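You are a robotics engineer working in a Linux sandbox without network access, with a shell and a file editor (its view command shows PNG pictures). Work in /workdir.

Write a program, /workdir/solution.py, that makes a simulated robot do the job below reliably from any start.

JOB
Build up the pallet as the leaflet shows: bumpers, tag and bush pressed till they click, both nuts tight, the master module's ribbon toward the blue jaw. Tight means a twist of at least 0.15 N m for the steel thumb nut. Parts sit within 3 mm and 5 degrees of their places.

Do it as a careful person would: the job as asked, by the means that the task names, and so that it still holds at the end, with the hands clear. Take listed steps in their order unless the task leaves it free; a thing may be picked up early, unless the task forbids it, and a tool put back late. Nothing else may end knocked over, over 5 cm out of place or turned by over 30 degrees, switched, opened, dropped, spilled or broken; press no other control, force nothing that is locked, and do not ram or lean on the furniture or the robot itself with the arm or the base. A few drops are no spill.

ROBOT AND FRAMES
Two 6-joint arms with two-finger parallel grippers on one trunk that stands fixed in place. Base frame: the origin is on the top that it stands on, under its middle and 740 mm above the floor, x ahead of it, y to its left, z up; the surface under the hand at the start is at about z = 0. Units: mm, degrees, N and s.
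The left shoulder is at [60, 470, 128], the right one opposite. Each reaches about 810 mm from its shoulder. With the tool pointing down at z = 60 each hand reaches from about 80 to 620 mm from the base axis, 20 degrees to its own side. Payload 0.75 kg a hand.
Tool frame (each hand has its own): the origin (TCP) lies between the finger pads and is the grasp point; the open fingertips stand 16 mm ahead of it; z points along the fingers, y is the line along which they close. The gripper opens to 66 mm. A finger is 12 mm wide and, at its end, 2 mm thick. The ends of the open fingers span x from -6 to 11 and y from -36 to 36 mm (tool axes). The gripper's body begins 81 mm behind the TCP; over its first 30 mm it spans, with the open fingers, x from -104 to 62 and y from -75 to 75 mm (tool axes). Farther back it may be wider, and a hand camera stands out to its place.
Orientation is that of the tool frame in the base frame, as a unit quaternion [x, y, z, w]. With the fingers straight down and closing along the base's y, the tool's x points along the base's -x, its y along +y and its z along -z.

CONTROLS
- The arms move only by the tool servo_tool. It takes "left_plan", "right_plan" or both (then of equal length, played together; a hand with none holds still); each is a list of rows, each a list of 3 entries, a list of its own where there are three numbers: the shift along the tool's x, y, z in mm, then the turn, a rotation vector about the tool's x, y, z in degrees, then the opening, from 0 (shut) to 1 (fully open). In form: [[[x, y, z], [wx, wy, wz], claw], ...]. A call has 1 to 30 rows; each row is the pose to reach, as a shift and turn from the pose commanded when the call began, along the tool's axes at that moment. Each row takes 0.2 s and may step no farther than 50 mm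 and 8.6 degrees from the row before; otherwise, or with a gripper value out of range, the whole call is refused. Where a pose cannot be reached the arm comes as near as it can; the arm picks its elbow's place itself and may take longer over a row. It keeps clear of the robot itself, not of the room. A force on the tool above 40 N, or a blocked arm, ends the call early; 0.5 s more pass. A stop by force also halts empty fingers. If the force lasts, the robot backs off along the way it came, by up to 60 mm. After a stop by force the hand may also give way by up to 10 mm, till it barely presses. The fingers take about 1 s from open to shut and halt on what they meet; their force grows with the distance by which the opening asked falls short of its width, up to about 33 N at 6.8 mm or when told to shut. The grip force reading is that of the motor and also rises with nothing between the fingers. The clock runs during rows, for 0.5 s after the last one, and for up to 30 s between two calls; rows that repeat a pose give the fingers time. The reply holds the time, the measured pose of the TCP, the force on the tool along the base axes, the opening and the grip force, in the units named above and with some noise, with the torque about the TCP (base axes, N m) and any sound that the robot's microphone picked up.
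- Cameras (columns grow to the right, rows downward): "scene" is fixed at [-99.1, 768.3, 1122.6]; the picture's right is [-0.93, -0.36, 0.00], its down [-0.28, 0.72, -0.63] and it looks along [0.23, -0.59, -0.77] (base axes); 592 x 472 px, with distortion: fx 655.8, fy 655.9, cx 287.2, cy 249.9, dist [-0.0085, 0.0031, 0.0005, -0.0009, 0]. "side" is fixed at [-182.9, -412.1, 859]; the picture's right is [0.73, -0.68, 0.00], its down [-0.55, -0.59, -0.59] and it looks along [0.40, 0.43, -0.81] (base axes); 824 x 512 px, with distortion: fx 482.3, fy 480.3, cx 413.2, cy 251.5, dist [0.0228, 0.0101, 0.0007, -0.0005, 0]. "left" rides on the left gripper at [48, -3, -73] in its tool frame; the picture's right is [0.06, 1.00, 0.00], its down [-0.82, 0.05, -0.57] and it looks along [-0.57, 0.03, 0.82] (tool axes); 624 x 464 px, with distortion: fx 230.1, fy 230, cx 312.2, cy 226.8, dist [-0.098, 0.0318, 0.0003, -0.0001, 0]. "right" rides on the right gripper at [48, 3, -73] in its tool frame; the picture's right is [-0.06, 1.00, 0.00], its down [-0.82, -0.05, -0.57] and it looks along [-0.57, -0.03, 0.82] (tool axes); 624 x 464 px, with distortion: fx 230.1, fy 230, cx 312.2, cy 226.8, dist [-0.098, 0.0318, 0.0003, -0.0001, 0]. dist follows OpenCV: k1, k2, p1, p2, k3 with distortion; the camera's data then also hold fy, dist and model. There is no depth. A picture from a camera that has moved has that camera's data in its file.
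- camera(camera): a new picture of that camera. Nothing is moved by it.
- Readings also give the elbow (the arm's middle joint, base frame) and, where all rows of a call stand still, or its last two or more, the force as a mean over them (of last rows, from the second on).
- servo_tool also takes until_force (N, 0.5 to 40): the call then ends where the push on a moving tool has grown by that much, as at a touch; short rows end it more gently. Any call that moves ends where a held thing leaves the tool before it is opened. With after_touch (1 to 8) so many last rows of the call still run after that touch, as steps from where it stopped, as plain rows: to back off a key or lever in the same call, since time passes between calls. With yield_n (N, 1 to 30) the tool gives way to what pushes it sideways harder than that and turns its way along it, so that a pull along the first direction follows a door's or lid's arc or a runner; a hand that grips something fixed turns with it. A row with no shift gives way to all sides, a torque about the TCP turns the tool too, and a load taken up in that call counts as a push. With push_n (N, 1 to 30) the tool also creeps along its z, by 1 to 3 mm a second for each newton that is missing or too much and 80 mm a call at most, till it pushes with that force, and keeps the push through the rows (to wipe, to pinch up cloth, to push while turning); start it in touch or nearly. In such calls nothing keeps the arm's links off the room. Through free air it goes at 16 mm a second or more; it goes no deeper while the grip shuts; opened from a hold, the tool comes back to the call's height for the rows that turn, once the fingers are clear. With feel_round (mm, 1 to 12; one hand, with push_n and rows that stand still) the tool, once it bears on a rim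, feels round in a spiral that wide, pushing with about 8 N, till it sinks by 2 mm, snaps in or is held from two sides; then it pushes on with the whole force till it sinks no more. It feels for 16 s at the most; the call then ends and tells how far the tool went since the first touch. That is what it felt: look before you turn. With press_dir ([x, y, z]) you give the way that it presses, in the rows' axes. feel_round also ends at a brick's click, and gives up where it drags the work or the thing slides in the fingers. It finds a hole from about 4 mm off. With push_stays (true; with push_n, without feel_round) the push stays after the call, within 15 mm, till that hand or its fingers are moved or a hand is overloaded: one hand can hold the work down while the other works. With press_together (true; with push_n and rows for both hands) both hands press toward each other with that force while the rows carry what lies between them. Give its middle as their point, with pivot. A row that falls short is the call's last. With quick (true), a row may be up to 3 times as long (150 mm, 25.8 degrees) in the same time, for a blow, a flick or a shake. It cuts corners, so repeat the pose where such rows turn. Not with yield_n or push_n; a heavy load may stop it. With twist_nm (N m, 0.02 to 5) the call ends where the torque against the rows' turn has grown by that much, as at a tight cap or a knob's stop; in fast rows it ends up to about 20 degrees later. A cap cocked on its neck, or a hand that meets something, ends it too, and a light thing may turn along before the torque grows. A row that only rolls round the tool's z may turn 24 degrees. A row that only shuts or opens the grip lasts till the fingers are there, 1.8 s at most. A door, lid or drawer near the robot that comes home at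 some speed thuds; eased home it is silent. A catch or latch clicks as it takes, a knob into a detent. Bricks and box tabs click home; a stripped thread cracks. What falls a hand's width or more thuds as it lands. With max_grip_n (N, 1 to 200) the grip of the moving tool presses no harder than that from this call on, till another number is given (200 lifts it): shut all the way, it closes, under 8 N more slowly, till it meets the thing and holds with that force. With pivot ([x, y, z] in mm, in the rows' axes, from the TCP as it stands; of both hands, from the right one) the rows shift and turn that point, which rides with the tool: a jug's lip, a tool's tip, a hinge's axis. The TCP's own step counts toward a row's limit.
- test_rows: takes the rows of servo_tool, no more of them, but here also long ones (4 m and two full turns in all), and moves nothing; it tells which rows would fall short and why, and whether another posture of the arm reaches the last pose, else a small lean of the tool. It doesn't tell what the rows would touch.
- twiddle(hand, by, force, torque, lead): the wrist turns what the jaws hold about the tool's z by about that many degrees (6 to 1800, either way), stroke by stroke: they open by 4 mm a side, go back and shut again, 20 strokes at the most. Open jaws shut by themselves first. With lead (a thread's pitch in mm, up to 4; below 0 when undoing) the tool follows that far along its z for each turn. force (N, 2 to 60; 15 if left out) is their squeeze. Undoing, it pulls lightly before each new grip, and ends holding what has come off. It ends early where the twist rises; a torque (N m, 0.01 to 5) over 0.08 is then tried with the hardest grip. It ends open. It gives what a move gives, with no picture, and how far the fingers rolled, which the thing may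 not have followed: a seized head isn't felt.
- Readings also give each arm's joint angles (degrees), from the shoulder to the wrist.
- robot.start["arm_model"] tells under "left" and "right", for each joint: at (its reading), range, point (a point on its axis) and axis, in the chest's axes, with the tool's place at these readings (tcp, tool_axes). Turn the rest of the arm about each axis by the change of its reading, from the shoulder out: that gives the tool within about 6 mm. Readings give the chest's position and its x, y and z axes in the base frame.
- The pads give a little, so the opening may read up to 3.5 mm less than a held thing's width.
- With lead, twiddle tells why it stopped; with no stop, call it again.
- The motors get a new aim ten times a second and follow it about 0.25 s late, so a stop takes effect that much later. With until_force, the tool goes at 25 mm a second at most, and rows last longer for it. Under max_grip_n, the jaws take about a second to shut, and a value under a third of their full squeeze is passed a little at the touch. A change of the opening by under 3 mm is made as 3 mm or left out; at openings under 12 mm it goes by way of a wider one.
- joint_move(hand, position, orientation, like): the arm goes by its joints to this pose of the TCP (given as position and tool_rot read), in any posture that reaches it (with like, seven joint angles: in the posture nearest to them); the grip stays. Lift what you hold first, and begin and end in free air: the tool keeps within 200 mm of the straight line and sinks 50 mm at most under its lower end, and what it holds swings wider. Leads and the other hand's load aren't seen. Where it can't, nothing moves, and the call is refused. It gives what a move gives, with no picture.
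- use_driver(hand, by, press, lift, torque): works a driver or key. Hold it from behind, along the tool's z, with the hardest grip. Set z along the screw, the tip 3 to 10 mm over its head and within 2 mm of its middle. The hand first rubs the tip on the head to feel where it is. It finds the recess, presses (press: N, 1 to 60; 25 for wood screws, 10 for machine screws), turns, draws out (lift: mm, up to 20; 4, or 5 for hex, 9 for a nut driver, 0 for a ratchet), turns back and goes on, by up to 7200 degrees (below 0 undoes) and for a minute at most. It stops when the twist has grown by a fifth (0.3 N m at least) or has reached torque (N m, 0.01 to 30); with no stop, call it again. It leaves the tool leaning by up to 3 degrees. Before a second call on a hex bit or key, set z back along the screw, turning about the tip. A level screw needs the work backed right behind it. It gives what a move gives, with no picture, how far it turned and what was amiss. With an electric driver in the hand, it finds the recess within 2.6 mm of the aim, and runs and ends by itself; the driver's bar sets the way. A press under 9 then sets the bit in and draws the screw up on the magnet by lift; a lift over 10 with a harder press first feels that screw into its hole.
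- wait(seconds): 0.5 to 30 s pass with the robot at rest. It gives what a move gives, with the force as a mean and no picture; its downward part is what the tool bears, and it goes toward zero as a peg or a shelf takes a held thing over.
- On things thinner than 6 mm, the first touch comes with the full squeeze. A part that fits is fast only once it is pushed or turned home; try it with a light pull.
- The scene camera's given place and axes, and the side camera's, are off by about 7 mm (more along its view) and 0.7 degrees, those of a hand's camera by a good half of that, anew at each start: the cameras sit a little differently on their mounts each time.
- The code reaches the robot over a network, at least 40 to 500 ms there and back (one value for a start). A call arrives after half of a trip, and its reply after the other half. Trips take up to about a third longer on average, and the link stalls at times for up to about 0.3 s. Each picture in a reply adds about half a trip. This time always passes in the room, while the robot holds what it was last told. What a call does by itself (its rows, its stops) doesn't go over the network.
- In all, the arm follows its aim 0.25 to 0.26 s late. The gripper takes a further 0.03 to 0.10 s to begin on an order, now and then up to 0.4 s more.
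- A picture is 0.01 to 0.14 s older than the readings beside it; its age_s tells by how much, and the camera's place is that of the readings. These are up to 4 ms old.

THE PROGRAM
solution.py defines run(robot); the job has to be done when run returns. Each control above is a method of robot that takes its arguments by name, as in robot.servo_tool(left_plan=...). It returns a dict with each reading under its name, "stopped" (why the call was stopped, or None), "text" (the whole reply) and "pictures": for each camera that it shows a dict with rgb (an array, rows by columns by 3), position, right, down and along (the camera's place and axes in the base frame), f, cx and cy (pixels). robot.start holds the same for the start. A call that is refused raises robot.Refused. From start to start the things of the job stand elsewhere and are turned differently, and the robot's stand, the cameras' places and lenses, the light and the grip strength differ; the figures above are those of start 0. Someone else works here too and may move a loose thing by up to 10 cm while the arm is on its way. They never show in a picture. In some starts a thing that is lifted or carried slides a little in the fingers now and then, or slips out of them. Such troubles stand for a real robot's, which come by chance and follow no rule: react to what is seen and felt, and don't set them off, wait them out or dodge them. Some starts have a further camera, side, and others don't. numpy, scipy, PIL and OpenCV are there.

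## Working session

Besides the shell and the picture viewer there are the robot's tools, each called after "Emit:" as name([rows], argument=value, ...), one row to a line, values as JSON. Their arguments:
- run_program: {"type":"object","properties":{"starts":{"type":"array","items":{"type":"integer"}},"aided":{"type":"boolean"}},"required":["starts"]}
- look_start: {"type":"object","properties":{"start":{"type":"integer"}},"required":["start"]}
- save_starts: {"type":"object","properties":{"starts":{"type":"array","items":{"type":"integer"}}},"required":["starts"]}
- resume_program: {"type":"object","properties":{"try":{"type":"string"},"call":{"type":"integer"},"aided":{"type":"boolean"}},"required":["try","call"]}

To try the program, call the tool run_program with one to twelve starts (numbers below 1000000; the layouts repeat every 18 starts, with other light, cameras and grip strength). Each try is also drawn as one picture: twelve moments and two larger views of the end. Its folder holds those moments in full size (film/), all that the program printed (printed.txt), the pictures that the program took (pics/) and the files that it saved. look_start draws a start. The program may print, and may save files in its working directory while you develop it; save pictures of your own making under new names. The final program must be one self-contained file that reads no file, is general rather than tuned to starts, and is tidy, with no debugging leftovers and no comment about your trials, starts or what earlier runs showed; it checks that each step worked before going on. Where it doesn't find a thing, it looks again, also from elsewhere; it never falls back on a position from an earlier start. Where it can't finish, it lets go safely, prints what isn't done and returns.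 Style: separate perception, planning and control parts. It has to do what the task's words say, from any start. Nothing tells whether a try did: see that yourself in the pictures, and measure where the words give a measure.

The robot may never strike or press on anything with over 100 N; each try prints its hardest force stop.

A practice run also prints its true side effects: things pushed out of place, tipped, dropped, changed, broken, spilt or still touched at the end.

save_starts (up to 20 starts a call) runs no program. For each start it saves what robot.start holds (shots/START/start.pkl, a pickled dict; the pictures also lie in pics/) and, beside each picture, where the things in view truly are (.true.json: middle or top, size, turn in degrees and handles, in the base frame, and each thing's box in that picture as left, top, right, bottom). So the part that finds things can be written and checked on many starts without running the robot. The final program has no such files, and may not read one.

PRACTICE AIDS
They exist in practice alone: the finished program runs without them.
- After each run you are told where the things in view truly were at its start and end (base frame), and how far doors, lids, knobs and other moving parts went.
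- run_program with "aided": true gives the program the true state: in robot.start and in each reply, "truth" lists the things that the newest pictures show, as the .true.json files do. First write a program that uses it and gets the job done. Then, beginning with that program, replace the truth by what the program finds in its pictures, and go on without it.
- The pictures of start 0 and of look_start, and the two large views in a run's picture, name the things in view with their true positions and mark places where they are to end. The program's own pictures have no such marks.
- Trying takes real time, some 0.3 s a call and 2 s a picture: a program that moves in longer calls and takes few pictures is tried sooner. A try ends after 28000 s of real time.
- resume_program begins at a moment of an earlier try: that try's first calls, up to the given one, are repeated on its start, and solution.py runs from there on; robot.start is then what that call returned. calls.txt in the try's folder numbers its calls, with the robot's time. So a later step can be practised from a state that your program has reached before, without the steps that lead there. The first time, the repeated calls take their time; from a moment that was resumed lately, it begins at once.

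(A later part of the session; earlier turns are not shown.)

View /tmp/a.png

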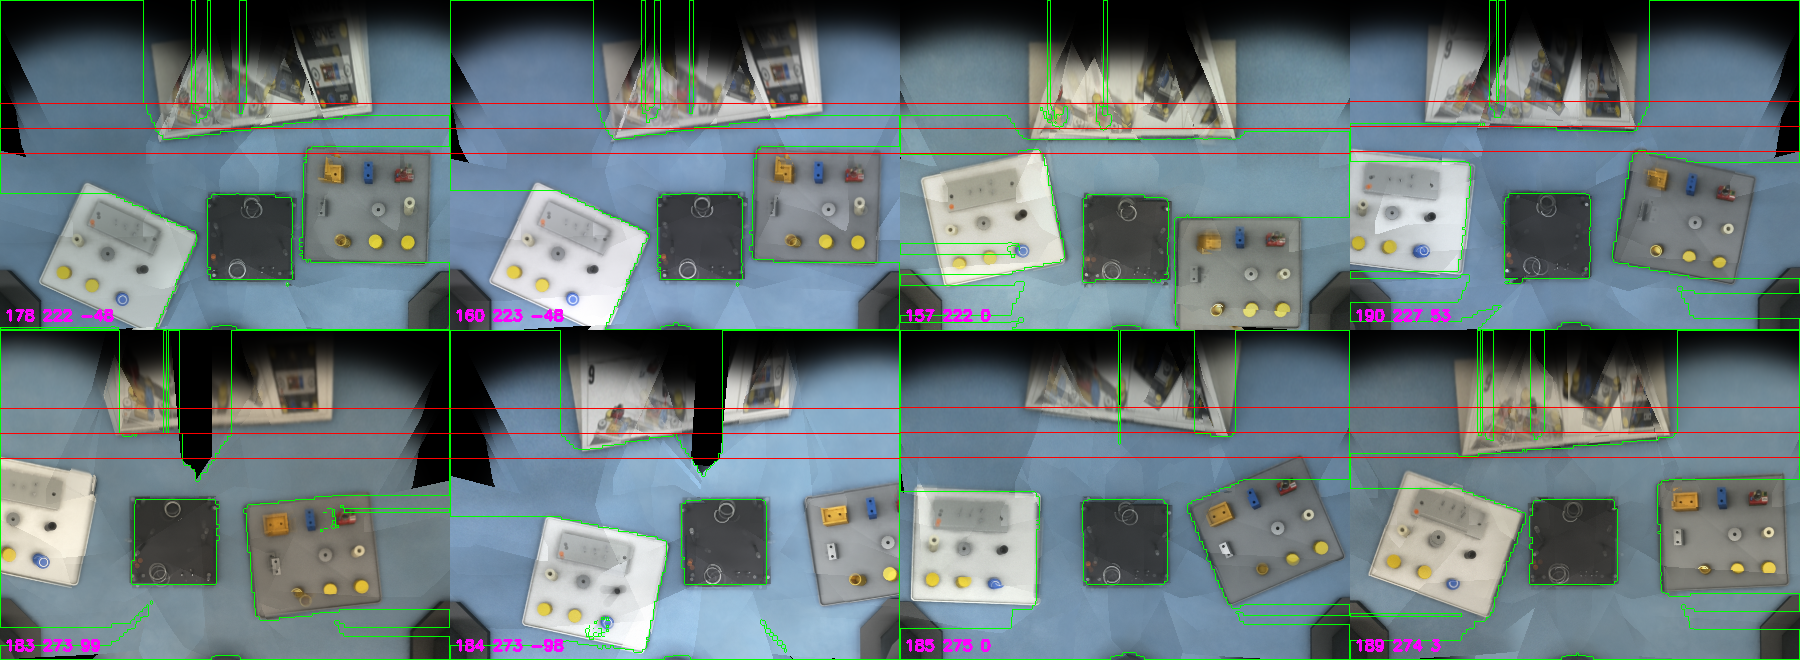

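```bash
cd /workdir; md5sum solution.py dev/final_054.py; cat src/47_workplace.py
```

```text
b925950148eef44cb78ce75ce8c909fd  solution.py
b925950148eef44cb78ce75ce8c909fd  dev/final_054.py


# ======================================================================================
# Perception: what is known of the workplace
# ======================================================================================

class Workplace:
    """The pallet with what is mounted on it, the loose parts, and where the table is bare."""

    BARE_CENTRE, BARE_RADIUS, BARE_PITCH = np.array([260.0, 0.0]), 240, 4.0
    LEAFLET_GAP = 170.0     # the leaflet stands at least this far behind the pallet's middle

    def __init__(self, calibration):
        self.calibration = calibration
        self.base_shape = pallet_shape()
        self.mounted = {}       # the pose of each step's part in the pallet's axes
        self.loose = []
        self.homes = []         # the parts as they stood at first
        self.pallet_known = True
        self.upset = set()      # the names of the kinds of which a part may have toppled
        self.refused = []       # sides and tool poses that have proved bad
        cells = int(2 * self.BARE_RADIUS / self.BARE_PITCH)
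        self.bare = np.zeros((cells, cells), bool)

    @property
    def pallet(self):
        return self.calibration.pallet

    def seat(self, step):
        if step.host is None:
            return self.pallet @ step.seat
        return self.pallet @ self.mounted[step.host] @ inverse(step.host.seat) @ step.seat

    def mounted_things(self, *but):
        return [(step.kind.shape, self.pallet @ placed)
                for step, placed in self.mounted.items() if step not in but]

    def things(self, but=None):
        return ([(self.base_shape, self.pallet)] + self.mounted_things()
                + [(part.kind.shape, part.pose) for part in self.loose if part is not but])

    def over_pallet(self, position, margin=0.0):
        return np.abs(carry(inverse(self.pallet), position)[:2]).max() < 80 + margin

    def within_work(self, position):
        return position[0] < self.pallet[0, 3] + self.LEAFLET_GAP

    def top_along(self, start, end, radius):
        """The height of the highest thing within the radius of a level way."""
        posts = [(part.position, part.kind.radius, part.top) for part in self.loose]
        posts += [((self.pallet @ placed)[:3, 3], step.kind.radius, placed[2, 3] + step.kind.height)
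                  for step, placed in self.mounted.items()]
        posts += [(self.pallet[:3, 3], 115, 23)]
        posts += [(carry(self.pallet, (x, 0, 0)), 5, 50) for x in (-58, 58)]
        way, top = end[:2] - start[:2], TRAY_RIM
        for position, size, height in posts:
            share = np.clip((position[:2] - start[:2]) @ way / (way @ way + 1e-6), 0, 1)
            if norm(start[:2] + share * way - position[:2]) < radius + size:
                top = max(top, height)
        return top

    # ---- the pallet and what is on it

    def see_pallet(self, view, extra=()):
        """Follows the pallet, which slides when it is pushed; tells whether it was seen."""
        for slide in (0.7, 5.0):
            self.calibration.loosen(slide)
            if view.sight_pallet(self.base_shape, self.mounted_things() + list(extra)):
                self.pallet_known = True
                return True
        self.pallet_known = False
        return False

    def find_pallet_anew(self, view):
        """Looks all over a picture for the pallet with what is mounted on it."""
        assembly = pallet_shape()
        for step, placed in self.mounted.items():
            assembly.add(step.kind.shape, placed)
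        fit = find_pallet(view, assembly)
        if fit:
            self.calibration.loosen(5.0)
            self.calibration.expect_pallet(fit.placed)
        return bool(fit) and self.see_pallet(view)

    def see_host(self, view, step, extra=()):
        """Measures where the part that carries a step's seat lies within its play."""
        host = step.host
        fit = view.fit(host.kind.shape, self.pallet @ self.mounted[host],
                       variances(0.5, 0.5, 0.2, 0.1, 0.1, 0.5 if host.kind.period else 0.1),
                       self.mounted_things(host) + list(extra))
        trace("host", fit.support, fit.count, twist_between(self.pallet @ host.seat, fit.placed))  #dev
        if fit.support > host.kind.least and fit.count > 30:
            self.mount(host, fit.placed)

    def mount(self, step, placed):
        local = inverse(self.pallet) @ placed
        yaw = wrap(yaw_of(local), step.kind.period) if step.kind.period else 0.0
        self.mounted[step] = flat_pose(*local[:2, 3], step.seat[2, 3], yaw)

    def see_at_seat(self, view, step, height):
        """The step's part as it is seen at about this height over its seat, or None."""
        kind, things = step.kind, [(self.base_shape, self.pallet)] + self.mounted_things(step)
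        spin = 2.0 if kind.period else 0.1
        guess = pose((0, 0, height)) @ self.seat(step)
        close, wide = (view.fit(kind.shape, guess, spread, things)
                       for spread in (variances(0.8, 0.8, 1.2, 1.5, 1.5, spin),
                                      variances(3, 3, 4, 9, 9, 2 * spin)))
        trace("at seat", [(f.support, f.count, twist_between(self.seat(step), f.placed)) for f in (close, wide)])  #dev
        fit = wide if wide.support > max(close.support + 0.15, kind.least + 0.1) else close
        coloured = any(view.has_colours(kind, placed, True) for placed in (fit.placed, guess))
        if fit.support > (0.65 * kind.least if coloured else 0.8):
            return Part(kind, fit.placed, fit.spread, fit.support)
        return None

    # ---- loose parts

    def parts_of(self, kind):
        return [part for part in self.loose if part.kind.name == kind.name]

    def see_parts(self, view, kinds):
        """Notes the parts of these kinds that lie about; returns them."""
        found = [part for part in find_parts(view, kinds) if not self.over_pallet(part.position)
                 and self.within_work(part.position)]
        for old in self.loose:
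            rivals = [part for part in found if overlap(part, old) and part.kind is not old.kind]
            if rivals:      # the earlier sighting has to stand up to this picture, too
                fit = view.fit(old.kind.shape, old.pose, variances(2, 2, 2, 0.7, 0.7, 1))
                old.support = (old.support + fit.support) / 2
                found = [part for part in found if part not in rivals or part.merit > old.merit]
        self.loose = found + [old for old in self.loose
                              if not any(overlap(part, old) for part in found)]
        trace("found", [(p.kind.name[-6:], p.support) for p in found])  #dev
        return found

    def see_plate(self, view):
        """Looks for the nest plate, which may have fallen askew, even onto the pallet."""
        others = [part for part in self.loose if part.kind is not PLATE]
        found = [find_plate(view, dot, self.mounted_things())
                 for dot in dots_in(view) if self.within_work(dot)]
        found = [part for part in found if part] or self.see_parts(view, [PLATE])
        self.loose = others + sorted(found, key=lambda part: part.support)[-1:]

    def see_on_pallet(self, views, kind):
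        """Looks for a part that has fallen onto the pallet or onto what is mounted there.
        One view doesn't tell its height, so it has to suit two of them."""
        found, things = [], self.mounted_things()
        slip = variances(1, 1, 1, 1, 1, 1 if kind.period else 0.1)
        for view, floor in itertools.product(views, np.arange(DECK, 66, 7)):
            for lead in find_parts(view, [kind], floor, self.pallet[:3, 3], 100, 6):
                for other in set(views) - {view}:
                    fit = other.fit(kind.shape, lead.pose, lead.spread + slip, things)
                    if fit.support > kind.least and other.has_colours(kind, fit.placed):
                        found.append(Part(kind, fit.placed, fit.spread,
                                          view.support(kind.shape, fit.placed, things)))
        found = [part for part in found if part.support > 0.85 * kind.least
                 and self.over_pallet(part.position) and self.vacant(part.position, kind)]
        trace("on pallet", kind.name, [(p.position, tilt_of(p.pose), p.support) for p in found])  #dev
        self.loose += sorted(found, key=lambda part: part.support)[-1:]

    def vacant(self, place, kind):
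        """Whether no known part is where the middle of one that stood at this place would be."""
        return clearance([place + (0, 0, kind.height / 2)], self.things()[1:]) > 4

    def floor_at(self, place):
        """The height of what a part that has fallen at this place would lie on."""
        if not self.over_pallet(place):
            return TRAY
        for step, placed in self.mounted.items():
            x, y, _ = np.abs(carry(inverse(self.pallet @ placed), place))
            if step.kind is PLATE and x < PLATE.length / 2 and y < PLATE.breadth / 2:
                return placed[2, 3] + PLATE.face
        return DECK

    def suspects(self, view, kind):
        """Places where the view shows what may be a part of this kind that isn't known yet."""
        def unexplained(place):
            return (self.within_work(place) and self.floor_at(place) == place[2]
                    and self.vacant(place, kind))

        def distance(place):
            return norm(place[:2] - view.tool[:2, 3])

        yield from filter(unexplained, [np.r_[part.position[:2], TRAY]
                                        for part in find_parts(view, [kind])])
        for floor in (TRAY, DECK, DECK + PILLAR.height + PLATE.face):
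            places = [place for place in busy_places(view, kind, floor)
                      if unexplained(place) and distance(place) < 130
                      and view.hue_share(kind, place + (0, 0, kind.height / 2)) > 0.1]
            for place in sorted(places[:8], key=distance)[:4]:
                part = self.identify([view], kind, place)
                if part:
                    yield np.r_[part.position[:2], floor]

    def identify(self, views, kind, place):
        near = [thing for thing in self.things() if clearance([place], [thing]) < 35]
        part = identify(views, kind, place, near, (0,) + kind.falls, 1)
        if part is None and len(views) > 1:     # it may be propped against something
            part = identify(views, kind, place, near, (20, 65, 115, 135, 155), 7)
        return part if part and self.vacant(part.position, kind) else None

    def see_again(self, view, part, just_seen=False):
        """Refines a part's pose; tells whether the part is still there."""
        kind, slip = part.kind, 1.0 if just_seen else 4.0
        spread = part.spread + variances(slip, slip, slip / 2, slip / 6, slip / 6,
                                         slip / 2 if kind.period else 0.1)
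        fit = view.fit(kind.shape, part.pose, spread, self.things(part))
        trace("again", kind.name, fit.support, fit.count, twist_between(part.pose, fit.placed))  #dev
        if fit.support < 0.72 and not part.askew:
            rivals = find_parts(view, [kind], part.position[2], part.position, kind.radius + 25)
            if any(rival.support > fit.support + 0.1 and overlap(rival, part)
                   and norm(rival.position[:2] - fit.placed[:2, 3]) > 2 for rival in rivals):
                return False
        coloured = view.has_colours(kind, fit.placed, True)
        if fit.support > (0.38 if part.toppled else 0.9 * kind.least if coloured else 0.8):
            part.pose, part.spread, part.support = fit.placed, fit.spread, fit.support
            return True
        return just_seen and fit.support > 0.55 * kind.least

    def see_held(self, view, held):
        """Measures how a part lies in the fingers; tells whether it is seen there."""
        kind, things = held.kind, self.mounted_things()
        if held.support:
            support = view.support(kind.shape, view.tool @ held.pose, things)
            trace("still", support, held.support)  #dev
            if support > 0.78 * held.support:
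                return True
        spin = 0.7 if kind.period else 0.1
        close, wide = (view.fit(kind.shape, view.tool @ held.squared(), spread, things)
                       for spread in (variances(0.9, 0.4, 0.9, 0.8, 2.5, spin),
                                      variances(3, 0.5, 3, 1.2, 10, spin)))
        fit = wide if wide.support > max(close.support + 0.06, kind.least) else close
        trace("held", [close.support, wide.support], fit.count, twist_between(view.tool @ held.meant, fit.placed))  #dev
        if fit.support < 0.7 * kind.least:
            return False
        held.pose, held.support = inverse(view.tool) @ fit.placed, fit.support
        return True

    def free_places(self, part):
        """Places and yaws that have room for this part, because parts were taken from there."""
        kind, others = part.kind, [other for other in self.loose if other is not part]
        if kind.period and not part.toppled:
            return [(home.position, yaw_of(home.pose) + flip) for home in self.homes
                    if home.kind is kind for flip in (0, 180)]
        return [(home.position, yaw) for home in self.homes for yaw in range(0, 360, 30)
                if all(norm((home.position - other.position)[:2])
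                       > other.kind.radius + kind.radius + 20 for other in others)]

    # ---- the bare table

    def see_table(self, views):
        """Marks the cells that show the colour of the table behind the pallet."""
        tops = [TopView(view, 0, self.BARE_PITCH, self.BARE_CENTRE, self.BARE_RADIUS)
                for view in views]
        for top in tops:
            rows, columns = np.nonzero(top.valid)
            places = top.place(rows[:, None], columns[:, None])
            colours = top.image[top.valid]
            tints = colours / (colours.sum(1, keepdims=True) + 1)
            x, y = (places - self.pallet[:2, 3]).T
            beside = (np.abs(x) > 120) & (np.abs(x) < 160) & (np.abs(y) < 70)
            if beside.sum() > 40:
                alike = np.linalg.norm(tints - np.median(tints[beside], axis=0), axis=1) < 0.035
                alike &= colours.sum(1) > 0.65 * np.median(colours[beside].sum(1))
                self.bare[self._cells(places[alike])] = True

    def _cells(self, places):
        cells = np.rint((places - self.BARE_CENTRE + self.BARE_RADIUS) / self.BARE_PITCH)
        cells = cells.astype(int).clip(0, len(self.bare) - 1)
        return cells[..., 1], cells[..., 0]

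    def room_at(self, places, but=None):
        """How far the table is bare round these places."""
        bare = cv2.medianBlur(self.bare.astype(np.uint8), 3)
        room = cv2.distanceTransform(np.pad(bare[1:-1, 1:-1], 1), cv2.DIST_L2, 5)
        room = room[self._cells(places)] * self.BARE_PITCH
        for part in self.loose:
            if part is not but:
                room = np.minimum(room, np.linalg.norm(places - part.position[:2], axis=-1)
                                  - part.kind.radius)
        return room
```

```bash
cd /workdir; cat src/50_planning.py
```

```text
# ======================================================================================
# Planning: which hand takes which part where, and how it is turned
# ======================================================================================

PICK_GAP, RELEASE_GAP = 16.0, 11.0      # how much wider than a part the fingers open
TURNING_ROOM = 160.0                    # between the mast's axis and a hand that turns
NEVER = 1000.0                          # the cost of what can't be done


def grasp_on(kind, placed, grip, lean=0.0):
    """The tool's pose for taking a part, turned by `grip` against it. A nut is held near the
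    axis that the wrist rolls about, other parts in the middle of the fingertips."""
    if tilt_of(placed) <= ASKEW:
        half = (0, 0, kind.height / 2)
        placed = flat_pose(*carry(placed, half) - half, yaw_of(placed))
    tips = pose((0, 0, kind.hold + 0.05 * abs(lean)), turn((0, lean, 0)) @ turn((0, 0, grip)))
    return placed @ tips @ pose((1.5 if kind is NUT else TIP_X, 0, TIP_Z)) @ DOWN


def grasp_across(kind, placed, grip, lean):
    """The tool's pose for taking a toppled part by its waist, leaning the way that it lies."""
    rotation = turn((0, 0, bearing_of(placed))) @ turn((0, lean, 0)) @ turn((0, 0, grip))
    waist = carry(placed, (0, 0, kind.waist))
    tips = np.clip(waist[2] - kind.bottom(placed) - 5, 0.5, 5)
    return pose(waist, rotation) @ pose((TIP_X, 0, TIP_Z - tips)) @ DOWN


def equal_turns(kind):
    return np.arange(0, 360, kind.period or 15)


def finger_points(opening):
    """Points round the lower part of both fingers, in the tool's axes."""
    return np.array([(x, side * (opening / 2 + y), TIP_Z - up)
                     for up in (0, 7, 14, 22, 32, 45) for side in (1, -1)
                     for x in (-1.5 - 0.37 * up, TIP_X, 8.4 + 0.2 * up)
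                     for y in (0.1 * up, 2 + 0.44 * up)])


def off_mast(tool):
    """The nearest pose at which the hand can turn any way without meeting the mast."""
    place = tool[:2, 3]
    return pose((*place * max(TURNING_ROOM / norm(place) - 1, 0), 0)) @ tool


def likeliest_offset(stalls):
    """Where a seat most likely lies from where it is seen, given the offsets at which a part
    didn't go in."""
    places = np.array(list(itertools.product(np.arange(-8, 9) * 0.3, repeat=2)))
    chance = np.exp(-0.5 * (places ** 2).sum(1) / 1.0 ** 2)
    for stall in stalls:
        chance *= 1 - 0.6 * np.exp(-0.5 * ((places - stall) ** 2).sum(1) / 0.6 ** 2)
    return places[chance.argmax()]


class Transfer:
    """A hand takes a part, whose axes are first turned by `source_turn`, with the given grip
    and lean. It goes to a step's seat, turned by `seat_turn`, or else to a spot on the table."""

    def __init__(self, cost, side, part, grip, source_turn, step=None, seat_turn=0.0, spot=None,
                 lean=0.0):
        self.cost, self.side, self.part, self.grip, self.lean = cost, side, part, grip, lean
        self.source_turn, self.step, self.seat_turn, self.spot = source_turn, step, seat_turn, spot

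    @property
    def kind(self):
        return self.part.kind.endwise() if self.grip % 180 else self.part.kind

    @property
    def source(self):
        return self.part.pose @ flat_pose(0, 0, 0, self.source_turn)

    @property
    def grasp(self):
        grasp = grasp_across if self.part.toppled else grasp_on
        return grasp(self.kind, self.source, self.grip, self.lean)


class Planner:
    """Weighs the ways of moving a part by how well the arms reach and the fingers fit."""

    BODY = np.array([(x, y, -81) for x in np.linspace(-104, 75, 16)
                     for y in np.linspace(-75, 75, 13)]
                    + [(66, y, -60) for y in np.linspace(-24, 24, 5)])      # and the camera
    # The grip, the lean at the pick and the most lean back at the set-down:
    RIGHTING = ((0, 0, 43), (0, 32, 43), (180, 0, 32), (180, 43, 32))
    ENDWISE = ((90, 0, 0), (270, 0, 0))
    LEANING = tuple(itertools.product((0, 180), (-34, -22, 0, 22, 34), (43,)))

    def __init__(self, workplace, chains):
        self.workplace, self.chains = workplace, chains

    def strain(self, side, tool, least_slack=0.0):
        """A cost for how near a pose comes to the arm's limits, the robot or the leaflet."""
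        chain = self.chains[side]
        roll = abs(wrap(yaw_of(tool @ DOWN) - chain.heading(tool[:3, 3])))
        slack = chain.slack(pose((0, 0, 12)) @ tool)
        if roll > 166 or slack < least_slack:
            return NEVER
        body = carry(tool, self.BODY)
        forearm = np.linspace(carry(tool, chain.wrist), chain.shoulder, 20)
        mast = min(MAST.clearance(body).min(), MAST.clearance(forearm).min() - 25)
        if mast < 2:
            return NEVER
        behind = body - self.workplace.pallet[:3, 3]
        least_span = 138 + 50 * np.sin(min(roll, 90) * RAD) + tilt_of(tool @ DOWN)
        gaps = [mast - 9, chain.span(tool[:3, 3]) - least_span,
                (self.workplace.LEAFLET_GAP + 0.3 * body[:, 2] - behind[:, 0]
                 + np.maximum(np.abs(behind[:, 1]) - 260, 0)).min()]
        gaps += [-10 for other, there in self.workplace.refused if other == side
                 and norm(there[:2, 3] - tool[:2, 3]) < 25
                 and abs(yaw_of(there @ inverse(tool))) < 20]
        return (2 * sum(max(10 - gap, 0) for gap in gaps) + 0.3 * max(roll - 150, 0)
                + 0.3 * max(40 - slack, 0) + 0.01 * (600 - slack))

    def crowding(self, tool, opening, things):
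        """A cost for how near the open fingers come to other things."""
        gap = clearance(carry(tool, finger_points(opening)), things + [(MAST, pose())], 170)
        return 2 * max(6 - gap, 0) + 10 * max(1 - gap, 0)

    def grasp_costs(self, side, kind, placed, grip, gap, things, least_slack=0.0):
        """The cost of holding a part at a pose, for each turn that leaves it the same."""
        costs = []
        for angle in equal_turns(kind):
            tool = grasp_on(kind, placed @ flat_pose(0, 0, 0, angle), grip)
            cost = self.strain(side, tool, least_slack)
            if cost < NEVER:
                cost += self.crowding(tool, min(kind.width + gap, FULL_OPENING), things)
            costs.append(cost)
        return np.array(costs)

    def seat_costs(self, side, step, grip):
        """As above at a seat, where the camera should stand over the pallet's middle."""
        kind, seat = step.kind, self.workplace.seat(step)
        costs = self.grasp_costs(side, kind, seat, grip, RELEASE_GAP,
                                 self.workplace.mounted_things(step, step.host), 10)
        entry = pose((0, 0, step.entry - seat[2, 3])) @ grasp_on(kind, seat, grip)
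        costs += NEVER * (self.chains[side].slack(entry) < 10)
        x, y = step.seat[:2, 3]
        askew = np.abs(wrap(equal_turns(kind) + grip - np.arctan2(y, x) / RAD))
        return costs + askew * (0.08 if np.hypot(x, y) > 30 else 0.0)

    def pick_costs(self, side, part, grip):
        return self.grasp_costs(side, part.kind, part.pose, grip, PICK_GAP,
                                self.workplace.things(part))

    def ways(self, kind):
        return [(side, grip) for side in self.chains
                for grip in ((0, 180) if kind.period == 360 else (0,))]

    def next_transfer(self, steps):
        """The easiest transfer that does one of the steps, or else prepares it; or None."""
        sightings = self.workplace.parts_of(steps[0].kind)
        parts = sorted(sightings, key=lambda part: -part.support)[:len(steps)]
        standing = [part for part in parts if not part.askew]
        transfer = self.plain_transfer(steps, standing) if standing else None
        return transfer or next(filter(None, map(self.leaning_transfer, parts)), None)

    def plain_transfer(self, steps, parts):
        """The easiest transfer of one of these parts with an upright tool, or None."""
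        kind = steps[0].kind
        turns, direct = equal_turns(kind), []
        picks = {(part, way): self.pick_costs(way[0], part, way[1]) + 10 * (1 - part.support)
                 for part in parts for way in self.ways(kind)}
        seats = {(step, way): self.seat_costs(way[0], step, way[1])
                 for step in steps for way in self.ways(kind)}
        for (part, way), pick in picks.items():
            if self.workplace.over_pallet(part.position):
                pick = pick + NEVER         # it may sit askew there; the table squares it
            for step in steps:
                swing = (yaw_of(self.workplace.seat(step)) + turns[None]
                         - yaw_of(part.pose) - turns[:, None])
                costs = pick[:, None] + seats[step, way][None] + 0.015 * np.abs(wrap(swing))
                first, second = np.unravel_index(costs.argmin(), costs.shape)
                direct.append(Transfer(costs.min(), way[0], part, way[1], turns[first], step,
                                       turns[second]))
        best = min(direct, key=lambda transfer: transfer.cost)
        if best.cost < 60:
            return best
        onward = {way: min(seats[step, way].min() for step in steps) for way in self.ways(kind)}
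        relay = self.relay(kind, picks, onward)
        best = relay if relay and relay.cost + 25 < best.cost else best
        return best if best.cost < NEVER else None

    def stance(self, step):
        """The hand that best gets at a mounted part, and how it is turned against the seat."""
        costs = {side: self.seat_costs(side, step, 0) for side in self.chains}
        side = min(costs, key=lambda side: costs[side].min())
        return side, equal_turns(step.kind)[costs[side].argmin()]

    def relay(self, kind, picks, onward):
        """The easiest transfer to a bare spot from which a hand can go on to a seat."""
        things, turns, best = self.workplace.things(), equal_turns(kind), None
        for spot, tightness in self.bare_spots(kind):
            there = {(side, grip): self.grasp_costs(side, kind, spot, grip, PICK_GAP, things)
                     for side, grip in onward}
            rest = tightness + min(there[way].min() + onward[way] for way in onward)
            for (part, way), pick in picks.items():
                cost = pick.min() + there[way].min() + rest
                if best is None or cost < best.cost:
                    best = Transfer(cost, way[0], part, way[1], turns[pick.argmin()],
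                                    spot=spot @ flat_pose(0, 0, 0, turns[there[way].argmin()]))
        return best

    def leaning_cost(self, transfer, tool):
        """The cost of holding a transfer's part with a tool that may lean."""
        cost = self.strain(transfer.side, tool, 10)
        if cost < NEVER:
            body, things = carry(tool, self.BODY), self.workplace.things(transfer.part)
            room = min(clearance(body, things), body[:, 2].min() - TRAY_RIM)
            cost += NEVER * (room < 3) + 2 * max(12 - room, 0)
            cost += 3 * self.crowding(tool, transfer.kind.width + PICK_GAP, things)
        return cost

    def leaning_transfer(self, part):
        """The easiest transfer with a leaning tool to a free place, or None. A toppled part
        is taken leaning one way and set down leaning the other way; where there is no room
        for that, it is first moved as it lies."""
        kind, options, tilt = part.kind, [], tilt_of(part.pose) * part.toppled
        next_rest = max([0] + [fall for fall in kind.falls if fall < tilt - 10])
        spins = [0] if 10 < tilt < 170 else equal_turns(kind)
        leans = self.RIGHTING + self.ENDWISE * int(60 < tilt < 130) if tilt else self.LEANING
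        places = self.workplace.free_places(part)
        if tilt < 100:      # a part that will be left on its side might roll off the bare table
            places += [(spot[:3, 3], yaw_of(spot) + angle) for spot, tightness
                       in self.bare_spots(kind, part) if tightness < 20
                       for angle in range(0, 360, 180 if kind.period else 60)]
        for side, (grip, lean, back) in itertools.product(self.chains, leans):
            picks = [Transfer(0, side, part, grip, spin, lean=lean) for spin in spins]
            pick = self.easiest([(self.leaning_cost(pick, pick.grasp), pick, pick.grasp)
                                 for pick in picks])
            if pick is None:
                continue
            left = max(tilt - lean - back, 0)
            cost = (pick.cost + 0.3 * (abs(lean) + left) + 50 * (left > 25)
                    + 200 * (left > next_rest + 25))
            for place, bearing in places:
                spot = kind.lying(*place, bearing, left)
                tool = spot @ inverse(pick.source) @ pick.grasp
                transfer = Transfer(0, side, part, grip, pick.source_turn, spot=spot, lean=lean)
                options.append((cost + self.leaning_cost(transfer, tool), transfer, tool))
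        return self.easiest(options)

    def easiest(self, options):
        """Of (cost, transfer, tool pose) triples, the cheapest transfer that can be done."""
        for cost, transfer, tool in sorted(options, key=lambda option: option[0]):
            if cost < NEVER and self.chains[transfer.side].reaches(tool):
                transfer.cost = cost
                return transfer
        return None

    def outlooks(self, place):
        """A hand, and poses from which its camera sees a place aslant from three sides."""
        height = self.workplace.top_along(place, place, 110) + 58

        def easiest(side, yaw):
            tools = [(back, flat_pose(*place[:2], height, yaw + flip) @ pose((-back, 0, 0)) @ DOWN)
                     for flip in (0, 180) for back in (20, 65, -15)]
            return min(((self.strain(side, tool) + 0.3 * abs(back - 20), tool)
                        for back, tool in tools), key=lambda view: view[0])

        side, views = min(((side, [easiest(side, first + yaw) for yaw in (-60, 0, 60)])
                           for side in self.chains for first in (0, 20, 40)),
                          key=lambda option: sum(cost for cost, _ in option[1]))
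        return side, [tool for cost, tool in views if cost < 60]

    def bare_spots(self, kind, leaving=None):
        """Poses on the bare table within both hands' reach, each with a cost for tightness."""
        x, y = np.meshgrid(np.arange(110, 420, 8.0), np.arange(-120, 121, 8.0))
        places = np.c_[x.ravel(), y.ravel()]
        slack = np.array([min(chain.slack(hand_pose((*place, 45), 0))
                              for chain in self.chains.values()) for place in places])
        places, slack = places[slack > 5], slack[slack > 5]
        wide = min(kind.width + PICK_GAP, FULL_OPENING) / 2 + 4
        outline = np.array([(i * kind.length / 2, j * kind.breadth / 2, 0)
                            for i in np.linspace(-1, 1, 9) for j in (-1, 0, 1)]
                           + [(i, j * wide, 0) for i in (-6, 6) for j in (-1, 1)])
        spots = []
        for yaw in range(0, kind.period or 1, 15):
            if kind.period:
                covered = places[:, None] + carry(flat_pose(0, 0, 0, yaw), outline)[:, :2]
                room = self.workplace.room_at(covered, leaving).min(1)
            else:
                room = self.workplace.room_at(places, leaving) - wide
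            tightness = 2 * np.maximum(16 - room, 0) + NEVER * (room < 4)
            rank = (tightness + 0.3 * np.maximum(40 - slack, 0)
                    + np.maximum(165 - np.linalg.norm(places, axis=1), 0))
            spots += [(flat_pose(*places[k], 0, yaw), tightness[k])
                      for k in np.argsort(rank)[:3 if kind.period else 8] if rank[k] < NEVER]
        return spots
```

```bash
cd /workdir; cat src/80_builder.py
```

```text
# ======================================================================================
# The job
# ======================================================================================

SIDES = {"left": 1, "right": -1}


class DeadEnd(Exception):
    """The job can't go on."""


class Builder:
    """Finds its bearings, then does the leaflet's stages one after the other."""

    SWEEP = ((320, 0), (215, 0), (185, 14))     # x and lean of views that cover the table's depth
    SPARE_MOVES = 20    # within one stage, for searching and for trying again

    def __init__(self, robot):
        start = robot.start
        chest = np.array(start["chest position"], float)
        chains = {side: Chain(start["arm_model"][side], chest) for side in SIDES}
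        mounts = {}
        for side in SIDES:
            rotation = Rotation.from_quat(start[side + "_tool_rot"]).as_matrix()
            tool = pose(start[side + "_position"], rotation)
            mounts[side] = inverse(tool) @ Picture(start["pictures"][side]).given
        self.calibration = Calibration(chains, mounts)
        self.workplace = Workplace(self.calibration)
        self.planner = Planner(self.workplace, chains)
        self.sounds = []
        self.earlier_sounds = 0     # how many were heard before the last part was mounted
        self.hands = {side: Hand(Arm(robot, side, chains[side], self.calibration, self.sounds),
                                 self.workplace) for side in SIDES}
        self.troubles = (Setback, robot.Refused)
        self.out = set(SIDES)       # the hands that aren't parked
        self.stages = leaflet()
        self.done = set()

    # ---- the two hands

    def park(self, side):
        hand = self.hands[side]
        hand.travel(hand_pose((280, 430 * SIDES[side], 170), 0))
        self.out.discard(side)

    def hand(self, side):
        """A hand, with the other one out of its way."""
        for other in self.out - {side}:
            self.park(other)
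        self.out.add(side)
        return self.hands[side]

    def view_from(self, side, goal):
        hand = self.hand(side)
        hand.travel(goal, FULL_OPENING)
        return hand.arm.look()

    # ---- finding the pallet and the parts

    def overviews(self):
        for x in (260, 200, 320):
            for y in (40, -40, 150, -150):
                yield self.view_from("left" if y > 0 else "right", hand_pose((x, y, 200), 0))

    def locate_pallet(self, first_views):
        for view in itertools.chain(first_views, self.overviews()):
            fit = find_pallet(view, self.workplace.base_shape)
            if fit:
                return fit.placed
        raise DeadEnd("the pallet isn't to be seen")

    def regain_pallet(self):
        if not any(self.workplace.find_pallet_anew(view) for view in self.overviews()):
            raise DeadEnd("the pallet isn't to be seen")

    def calibrate(self, side):
        """Looks at the pallet from several sides, to learn where the hand truly is."""
        chain, centre = self.hands[side].arm.chain, self.workplace.pallet[:3, 3]
        heading = chain.heading(centre)
        out, across, up = turn((0, 0, heading)).T
        centre = centre - out * max(chain.span(centre) - 500, 0)
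        shape, seen, missed = self.workplace.base_shape, [], []
        for reach, height, roll, lean in ((10, 150, 0, 0 * out), (-60, 130, 0, -20 * across),
                                          (0, 110, 90, 18 * out), (10, 100, -90, -18 * out),
                                          (-20, 100, 150 * SIDES[side], 5 * across)):
            view = self.view_from(side, hand_pose(centre + reach * out + height * up,
                                                  heading + roll, lean))
            found = seen and view.sight_pallet(shape) or view.seek_pallet(shape)
            (seen if found else missed).append(view)
        seen += [view for view in missed if seen and view.sight_pallet(shape)]
        trace("calibrated", side, len(seen), self.calibration._own(side), self.calibration.values[-3:])  #dev
        if len(seen) < 3:
            raise DeadEnd("the {} hand doesn't see the pallet".format(side))
        return seen

    def survey(self, side):
        """Notes the parts that lie on one side of the pallet."""
        y, found = self.workplace.pallet[1, 3] + 300 * SIDES[side], []
        for x, lean in self.SWEEP:
            view = self.view_from(side, hand_pose((x, y, 170), 0, (0, lean, 0)))
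            found += self.workplace.see_parts(view, KINDS)
        if found:
            x, y, _ = np.median([part.position for part in found], axis=0)
            self.workplace.see_parts(self.view_from(side, hand_pose((x + 15, y, 130), 0)), KINDS)

    def get_bearings(self, start):
        views = [hand.arm.view_in(start) for hand in self.hands.values()]
        for view in views:
            view.sight_fingers()
        self.calibration.expect_pallet(self.locate_pallet(views))
        views = []
        for side in SIDES:
            views += self.calibrate(side)
            self.survey(side)
        self.workplace.see_table(views)
        self.workplace.homes = list(self.workplace.loose)
        trace("loose", [(p.kind.name[-6:], p.position, p.support) for p in self.workplace.loose])  #dev

    def search_views(self):
        """Views from where the hands are, then from all over the table."""
        for side in list(self.out):
            x, y, _ = self.hands[side].arm.tool[:3, 3]
            for yaw in (0, 70 * SIDES[side]):
                yield self.view_from(side, off_mast(hand_pose((x, y, 140), yaw)))
        for height, yaw in ((150, 0), (110, 25)):
            for y in (300, 150, 450, 0, -150, -300, -450):
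                for x, lean in self.SWEEP:
                    yield self.view_from("left" if y >= 0 else "right",
                                         hand_pose((x, y, height), yaw, (0, lean, 0)))

    def search(self, kind):
        """Looks for one more part of this kind: at first among the upright ones, if there is
        no reason to think that it has toppled."""
        workplace, examined = self.workplace, []
        known, upset = len(workplace.parts_of(kind)), kind.name in workplace.upset
        for view in self.search_views():
            if kind is PLATE:
                workplace.see_plate(view)
            elif not upset:
                workplace.see_parts(view, [kind])
            for place in workplace.suspects(view, kind) if upset and kind.falls else ():
                if all(norm(place - old) > 12 for old in examined):
                    examined.append(place)
                    if self.examine(kind, place):
                        break
            if len(workplace.parts_of(kind)) > known:
                return
        views = self.views_of(workplace.pallet[:3, 3])
        for view in views:
            workplace.see_pallet(view)
        workplace.see_on_pallet(views, kind)
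        workplace.upset.add(kind.name)
        if upset and len(workplace.parts_of(kind)) == known:
            raise DeadEnd("a {} is missing".format(kind.name))

    def views_of(self, place):
        side, tools = self.planner.outlooks(place)
        return [self.view_from(side, tool) for tool in tools]

    def examine(self, kind, place):
        """Looks at a place from three sides; tells whether a part of this kind lies there."""
        views = self.views_of(place)
        part = self.workplace.identify(views, kind, place) if len(views) > 1 else None
        if part:
            self.workplace.loose.append(part)
        return bool(part)

    # ---- building

    def mount(self, hand, transfer):
        step, self.earlier_sounds = transfer.step, len(self.sounds)
        hand.insert(step, transfer.seat_turn)
        hand.let_go()
        self.inspect(hand, step, 6.0 if step.finish == "screw" else 0.0)
        if step.finish is None or step.finish == "click" and hand.clicked(self.earlier_sounds):
            self.done.add(step)

    def finish(self, step):
        """Presses a mounted part till it clicks, or tightens it, as its step asks."""
        side, turn_by = self.planner.stance(step)
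        trace("=====", side, "finish", step)  #dev
        hand = self.hand(side)
        if step.finish == "click" and not hand.clicked(self.earlier_sounds):
            hand.press(step, turn_by)
        elif step.finish != "screw":
            hand.hover(step, turn_by)
        elif not hand.screw(step):
            self.inspect(hand, step, 3.0)
            raise Setback("the {} isn't tight".format(step))
        self.inspect(hand, step)
        if step.finish == "click" and not hand.clicked(self.earlier_sounds):
            raise Setback("the {} doesn't click".format(step))
        self.done.add(step)

    def seat_views(self, hand, step):
        """A view of a step's seat from where the hand is, then from other sides."""
        yield hand.look_at(step)
        side, tools = self.planner.outlooks(self.workplace.seat(step)[:3, 3])
        for tool in tools:
            hand = self.hand(side)
            hand.travel(tool, FULL_OPENING)
            yield hand.look_at(step)

    def inspect(self, hand, step, height=0.0):
        """Checks that a step's part sits in its place, or at this height over it."""
        workplace = self.workplace
        workplace.mounted.setdefault(step, inverse(workplace.pallet) @ workplace.seat(step))
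        sightings = (workplace.see_at_seat(view, step, height)
                     for view in self.seat_views(hand, step))
        part = next(filter(None, sightings), None)
        checkpoint("truth", hand, step)  #dev
        if part:
            off = twist_between(workplace.seat(step), part.pose)
            if norm(off[:2]) < 2.5 and (step.finish == "screw" or off[2] < 3.5 and not part.askew):
                workplace.mount(step, part.pose)
                return
            workplace.loose.append(part)
        del workplace.mounted[step]
        workplace.upset.add(step.kind.name)
        raise Setback("the {} doesn't sit in its place".format(step))

    def advance(self, steps):
        """Finishes one of these steps, or mounts its part, or brings a part within reach."""
        self.put_back()
        if not self.workplace.pallet_known:
            self.regain_pallet()
        for step in steps:
            if step in self.workplace.mounted:
                return self.finish(step)
        kind = steps[0].kind
        if len(self.workplace.parts_of(kind)) < len(steps):
            return self.search(kind)
        transfer = self.planner.next_transfer(steps)
        if transfer is None:
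            self.workplace.loose.remove(self.workplace.parts_of(kind)[0])
            raise Setback("no hand gets at the {}".format(kind.name))
        trace("=====", transfer.side, transfer.step or ("relay", transfer.spot[:2, 3]), transfer.part.position, transfer.cost)  #dev
        hand = self.hand(transfer.side)
        hand.pick(transfer)
        if transfer.step:
            self.mount(hand, transfer)
        else:
            hand.set_down(transfer.spot)

    def put_back(self):
        """Returns a part that is still held to where it was taken from."""
        for hand in self.hands.values():
            if hand.held:
                self.workplace.upset.add(hand.held.kind.name)
                hand.set_down(hand.held.origin)

    def build(self):
        for stage in self.stages:
            for _ in range(self.SPARE_MOVES + 3 * len(stage)):
                steps = [step for step in stage if step not in self.done]
                if not steps:
                    break
                checkpoint("state", self)  #dev
                try:
                    self.advance(steps)
                except self.troubles as trouble:
                    print("Trying again:", trouble)
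            if not self.done.issuperset(stage):
                raise DeadEnd("too many setbacks")

    def withdraw(self):
        """Lets go of what is held and takes the hands out of the way."""
        for _ in range(3):
            try:
                self.put_back()
                for side in list(self.out):
                    self.park(side)
                return
            except self.troubles as trouble:
                print("While withdrawing:", trouble)


def run(robot):
    builder = Builder(robot)
    try:
        builder.get_bearings(robot.start)
        builder.build()
    except (DeadEnd, Setback, robot.Refused) as reason:
        print("Giving up:", reason)
    finally:
        builder.withdraw()
    left = [str(step) for stage in builder.stages for step in stage if step not in builder.done]
    print("Not done: " + ", ".join(left) if left else "The pallet is built up.")
```

```bash
cd /workdir; cat dev/load.py dev/edit.py dev/harness.py dev/build.sh dev/final.sh; ls; ls runs 2>/dev/null | tail -20
```

```text
import glob,pickle,sys,os,json,time
for f in sorted(glob.glob('/workdir/src/[0-8]*.py')): exec(compile(open(f).read(),f,'exec'))
exec(open('/workdir/dev/show.py').read())
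exec(open('/workdir/dev/harness.py').read().split('import builtins')[0])
import copy
def trace(*a):
    if VERBOSE: print(' '.join(fmt(v) for v in a))
VERBOSE=False
np.set_printoptions(precision=2,suppress=True,linewidth=200)
def draw(pic,outs,f=2,crop=None):
    im=zoom(pic.rgb,f).copy()
    for o in outs:
        if o is None or not o.count: continue
        off,w=o.matches(np.zeros(o.count),0.8)
        for p,ww in zip(o.pixels,w):
            cv2.circle(im,tuple(np.round(((p+.5)*f-.5)*8).astype(int)),7,(0,255,0) if ww>.4 else (255,0,0),-1,cv2.LINE_AA,3)
    if crop is not None: im=im[int(crop[1]*f):int(crop[3]*f),int(crop[0]*f):int(crop[2]*f)]
    return im
class Run:
    def __init__(s,d):
        s.d=d; p='/workdir/runs/'+d
        s.log=pickle.load(open(p+'/log.pkl','rb')); s.states=pickle.load(open(p+'/states.pkl','rb'))
        cams=[e for e in s.log if e['call']=='camera']
        fs=sorted([f for f in glob.glob(p+'/pics/*.png') if not os.path.basename(f).startswith('000_')],key=lambda f:int(os.path.basename(f).split('_')[0]))[-len(cams):]
        s.cam={e['n']:(e,f) for e,f in zip(cams,fs)}
        s.lines=[(int(l.split()[0]),l.rstrip()) for l in open(p+'/trace.txt') if l[0].isdigit()]
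    def rgb(s,n): return cv2.imread(s.cam[n][1])[:,:,::-1].copy()
    def builder(s,n):
        if not s.states:
            b=Run('026_start18').builder(0); b.workplace.loose=[]
            for i,e in enumerate(s.log):
                if e['call']=='camera' and i and s.log[i-1]['call']!='camera':
                    r=s.log[i-1]['reply']; sd=e['side']; d=e['reply']['pictures'][sd]
                    given=pose(d['position'],Rotation.from_matrix(np.array([d['right'],d['down'],d['along']],float).T).as_matrix())
                    b.calibration.mounts[sd]=inverse(pose(r[sd+'_position'],Rotation.from_quat(r[sd+'_tool_rot']).as_matrix()))@given
            return b
        ks=[k for k in s.states if k<n] or [min(s.states)]
        return load_state(zlib.decompress(s.states[max(ks)]),None)
    def view(s,n,b=None,after=False):
        """view, builder; calibration values as before (or after) that picture"""
        e=s.cam[n][0]; b=b or s.builder(n); b.calibration.values=e['cal'].copy()
        if after:
            nxt=[k for k in s.cam if k>n]
            if nxt: b.calibration.values=s.cam[min(nxt)][0]['cal'].copy()
        b.calibration.loosen(0)
        return View(Picture(dict(e['reply']['pictures'][e['side']],rgb=s.rgb(n))),b.calibration,e['side'],e['angles'],e['width']),b
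    def truth(s,n): return things(s.cam[n][0]['reply'])
class Refused(Exception): pass
def _path(f): return f if '/' in f else '/workdir/src/'+f+('' if f.endswith('.py') else '.py')
def sub(f,a,b,n=1):
    f=_path(f); s=open(f).read(); assert a in s,(f,a); open(f,'w').write(s.replace(a,b,n))
def between(f,a,b,new):
    f=_path(f); s=open(f).read(); i=s.index(a); j=s.index(b,i) if b else len(s); open(f,'w').write(s[:i]+new+s[j:])


import pickle, time, io, base64, zlib, traceback
np.set_printoptions(precision=1, suppress=True, linewidth=250)
ROBOT = None
def fmt(a):
    if isinstance(a, (float, np.floating)): return '%.2f' % a
    if isinstance(a, np.ndarray): return '[' + ' '.join('%.1f' % v for v in a.ravel()) + ']'
    if isinstance(a, (list, tuple)): return '(' + ' '.join(fmt(v) for v in a) + ')' if len(a) else ''
    return str(a)
def trace(*a):
    if ROBOT is not None and hasattr(ROBOT, 'log'):
        ROBOT.lines.append('%d %s' % (ROBOT.n, ' '.join(fmt(v) for v in a)))
def extra_keys(r):
    return {k: v for k, v in r.items() if not k.startswith(('left_', 'right_', 'chest', 'left j', 'right j')) and k not in ('text', 'pictures', 'truth', 'time') and v is not None}
def things(r):
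    t = r.get('truth') or []
    return t['things'] if isinstance(t, dict) else t
class Logged:
    def __init__(s, robot, n=0):
        s.r = robot; s.start = robot.start; s.Refused = robot.Refused; s.log = []; s.lines = []; s.n = n; s.truth = []
    def __getattr__(s, name):
        f = getattr(s.r, name)
        def g(**k):
            s.n += 1
            r = f(**k); light = dict(r)
            light['pictures'] = {c: {a: b for a, b in p.items() if a != 'rgb'} for c, p in (r.get('pictures') or {}).items()}
            s.log.append(dict(n=s.n, call=name, args=k, reply=light))
            if name == 'camera': s.truth = things(r)
            e = {a: b for a, b in extra_keys(r).items() if (a != 'heard' or 'snap' not in str(b)) and not a.startswith(('stops so','stopped in'))}
            if e and name != 'camera': trace('REPLY', name, e)
            return r
        return g
    def note(s, **k): s.log[-1].update(k)
    def save(s):
        pickle.dump(s.log, open('log.pkl', 'wb')); open('trace.txt', 'w').write('\n'.join(s.lines) + '\n')
def dump_state(b):
    steps = [t for st in b.stages for t in st]
    class P(pickle.Pickler):
        def persistent_id(s, o):
            if o is ROBOT: return ('robot',)
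            if o is b.stages: return ('stages',)
            if isinstance(o, Kind): return ('kind', o.name)
            if isinstance(o, Step): return ('step', steps.index(o))
            if o is b.workplace.base_shape: return ('base',)
            if isinstance(o, type) and globals().get(o.__name__) is o: return ('class', o.__name__)
    f = io.BytesIO(); P(f).dump(b); return f.getvalue()
def load_state(data, robot):
    stages = leaflet(); steps = [t for st in stages for t in st]
    class U(pickle.Unpickler):
        def persistent_load(s, p):
            return {'robot': lambda: robot, 'stages': lambda: stages, 'kind': lambda: [k for k in KINDS if k.name == p[1]][0],
                    'step': lambda: steps[p[1]], 'base': pallet_shape, 'class': lambda: globals()[p[1]]}[p[0]]()
    return U(io.BytesIO(data)).load()
STATES = {}
def checkpoint(what, *a):
    if what == 'state':
        STATES[ROBOT.n] = zlib.compress(dump_state(a[0])); trace('STATE')
    elif ROBOT.truth:
        hand, step = a; p = hand.workplace.seat(step)[:3, 3]
        c = [t for t in ROBOT.truth if t['name'] == step.kind.name]
        if c:
            t = min(c, key=lambda t: norm(np.array(t['centre'][:2]) - p[:2]))
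            trace('TRUTH', np.array(t['centre'][:2]) - p[:2], t['foot_top_z'], t['tilt'], t['yaw'])
RESUME = None
def experiment(builder): builder.build()
real_run = run
def run(robot):
    global ROBOT
    ROBOT = Logged(robot, RESUME[0] if RESUME else 0)
    try:
        if RESUME:
            b = load_state(zlib.decompress(base64.b64decode(RESUME[1])), ROBOT)
            try: experiment(b)
            except (Setback,DeadEnd) as e: print('Giving up', e)
            b.withdraw(); print('done', len(b.done))
        else: real_run(ROBOT)
    except Exception:
        trace(traceback.format_exc()); print(traceback.format_exc()[-600:])
    finally:
        ROBOT.save(); pickle.dump(STATES, open('states.pkl', 'wb'))
import builtins
def print(*a):
    trace('PRINT', *a); builtins.print(*a)
#!/bin/bash
# build.sh main_file : solution.py = sources + given main
cd /workdir; cat src/[0-8]*.py $@ > solution.py; python3 -c "import ast;ast.parse(open('solution.py').read())"
#!/bin/bash
cd /workdir; cat src/[0-8]*.py | grep -v '#dev$' > solution.py; python3 -c "import ast;ast.parse(open('solution.py').read())"
__pycache__
dev
pics
runs
shots
solution.py
src
start0
055_start40414
055_start40415
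055_start731006
055_start731007
055_start731008
055_start731009
055_start731010
055_start731011
056_start123456
056_start555551
056_start555552
056_start555553
056_start555554
056_start88888
056_start88889
056_start9014
056_start9015
056_start9016
056_start9017
056_start987654
```

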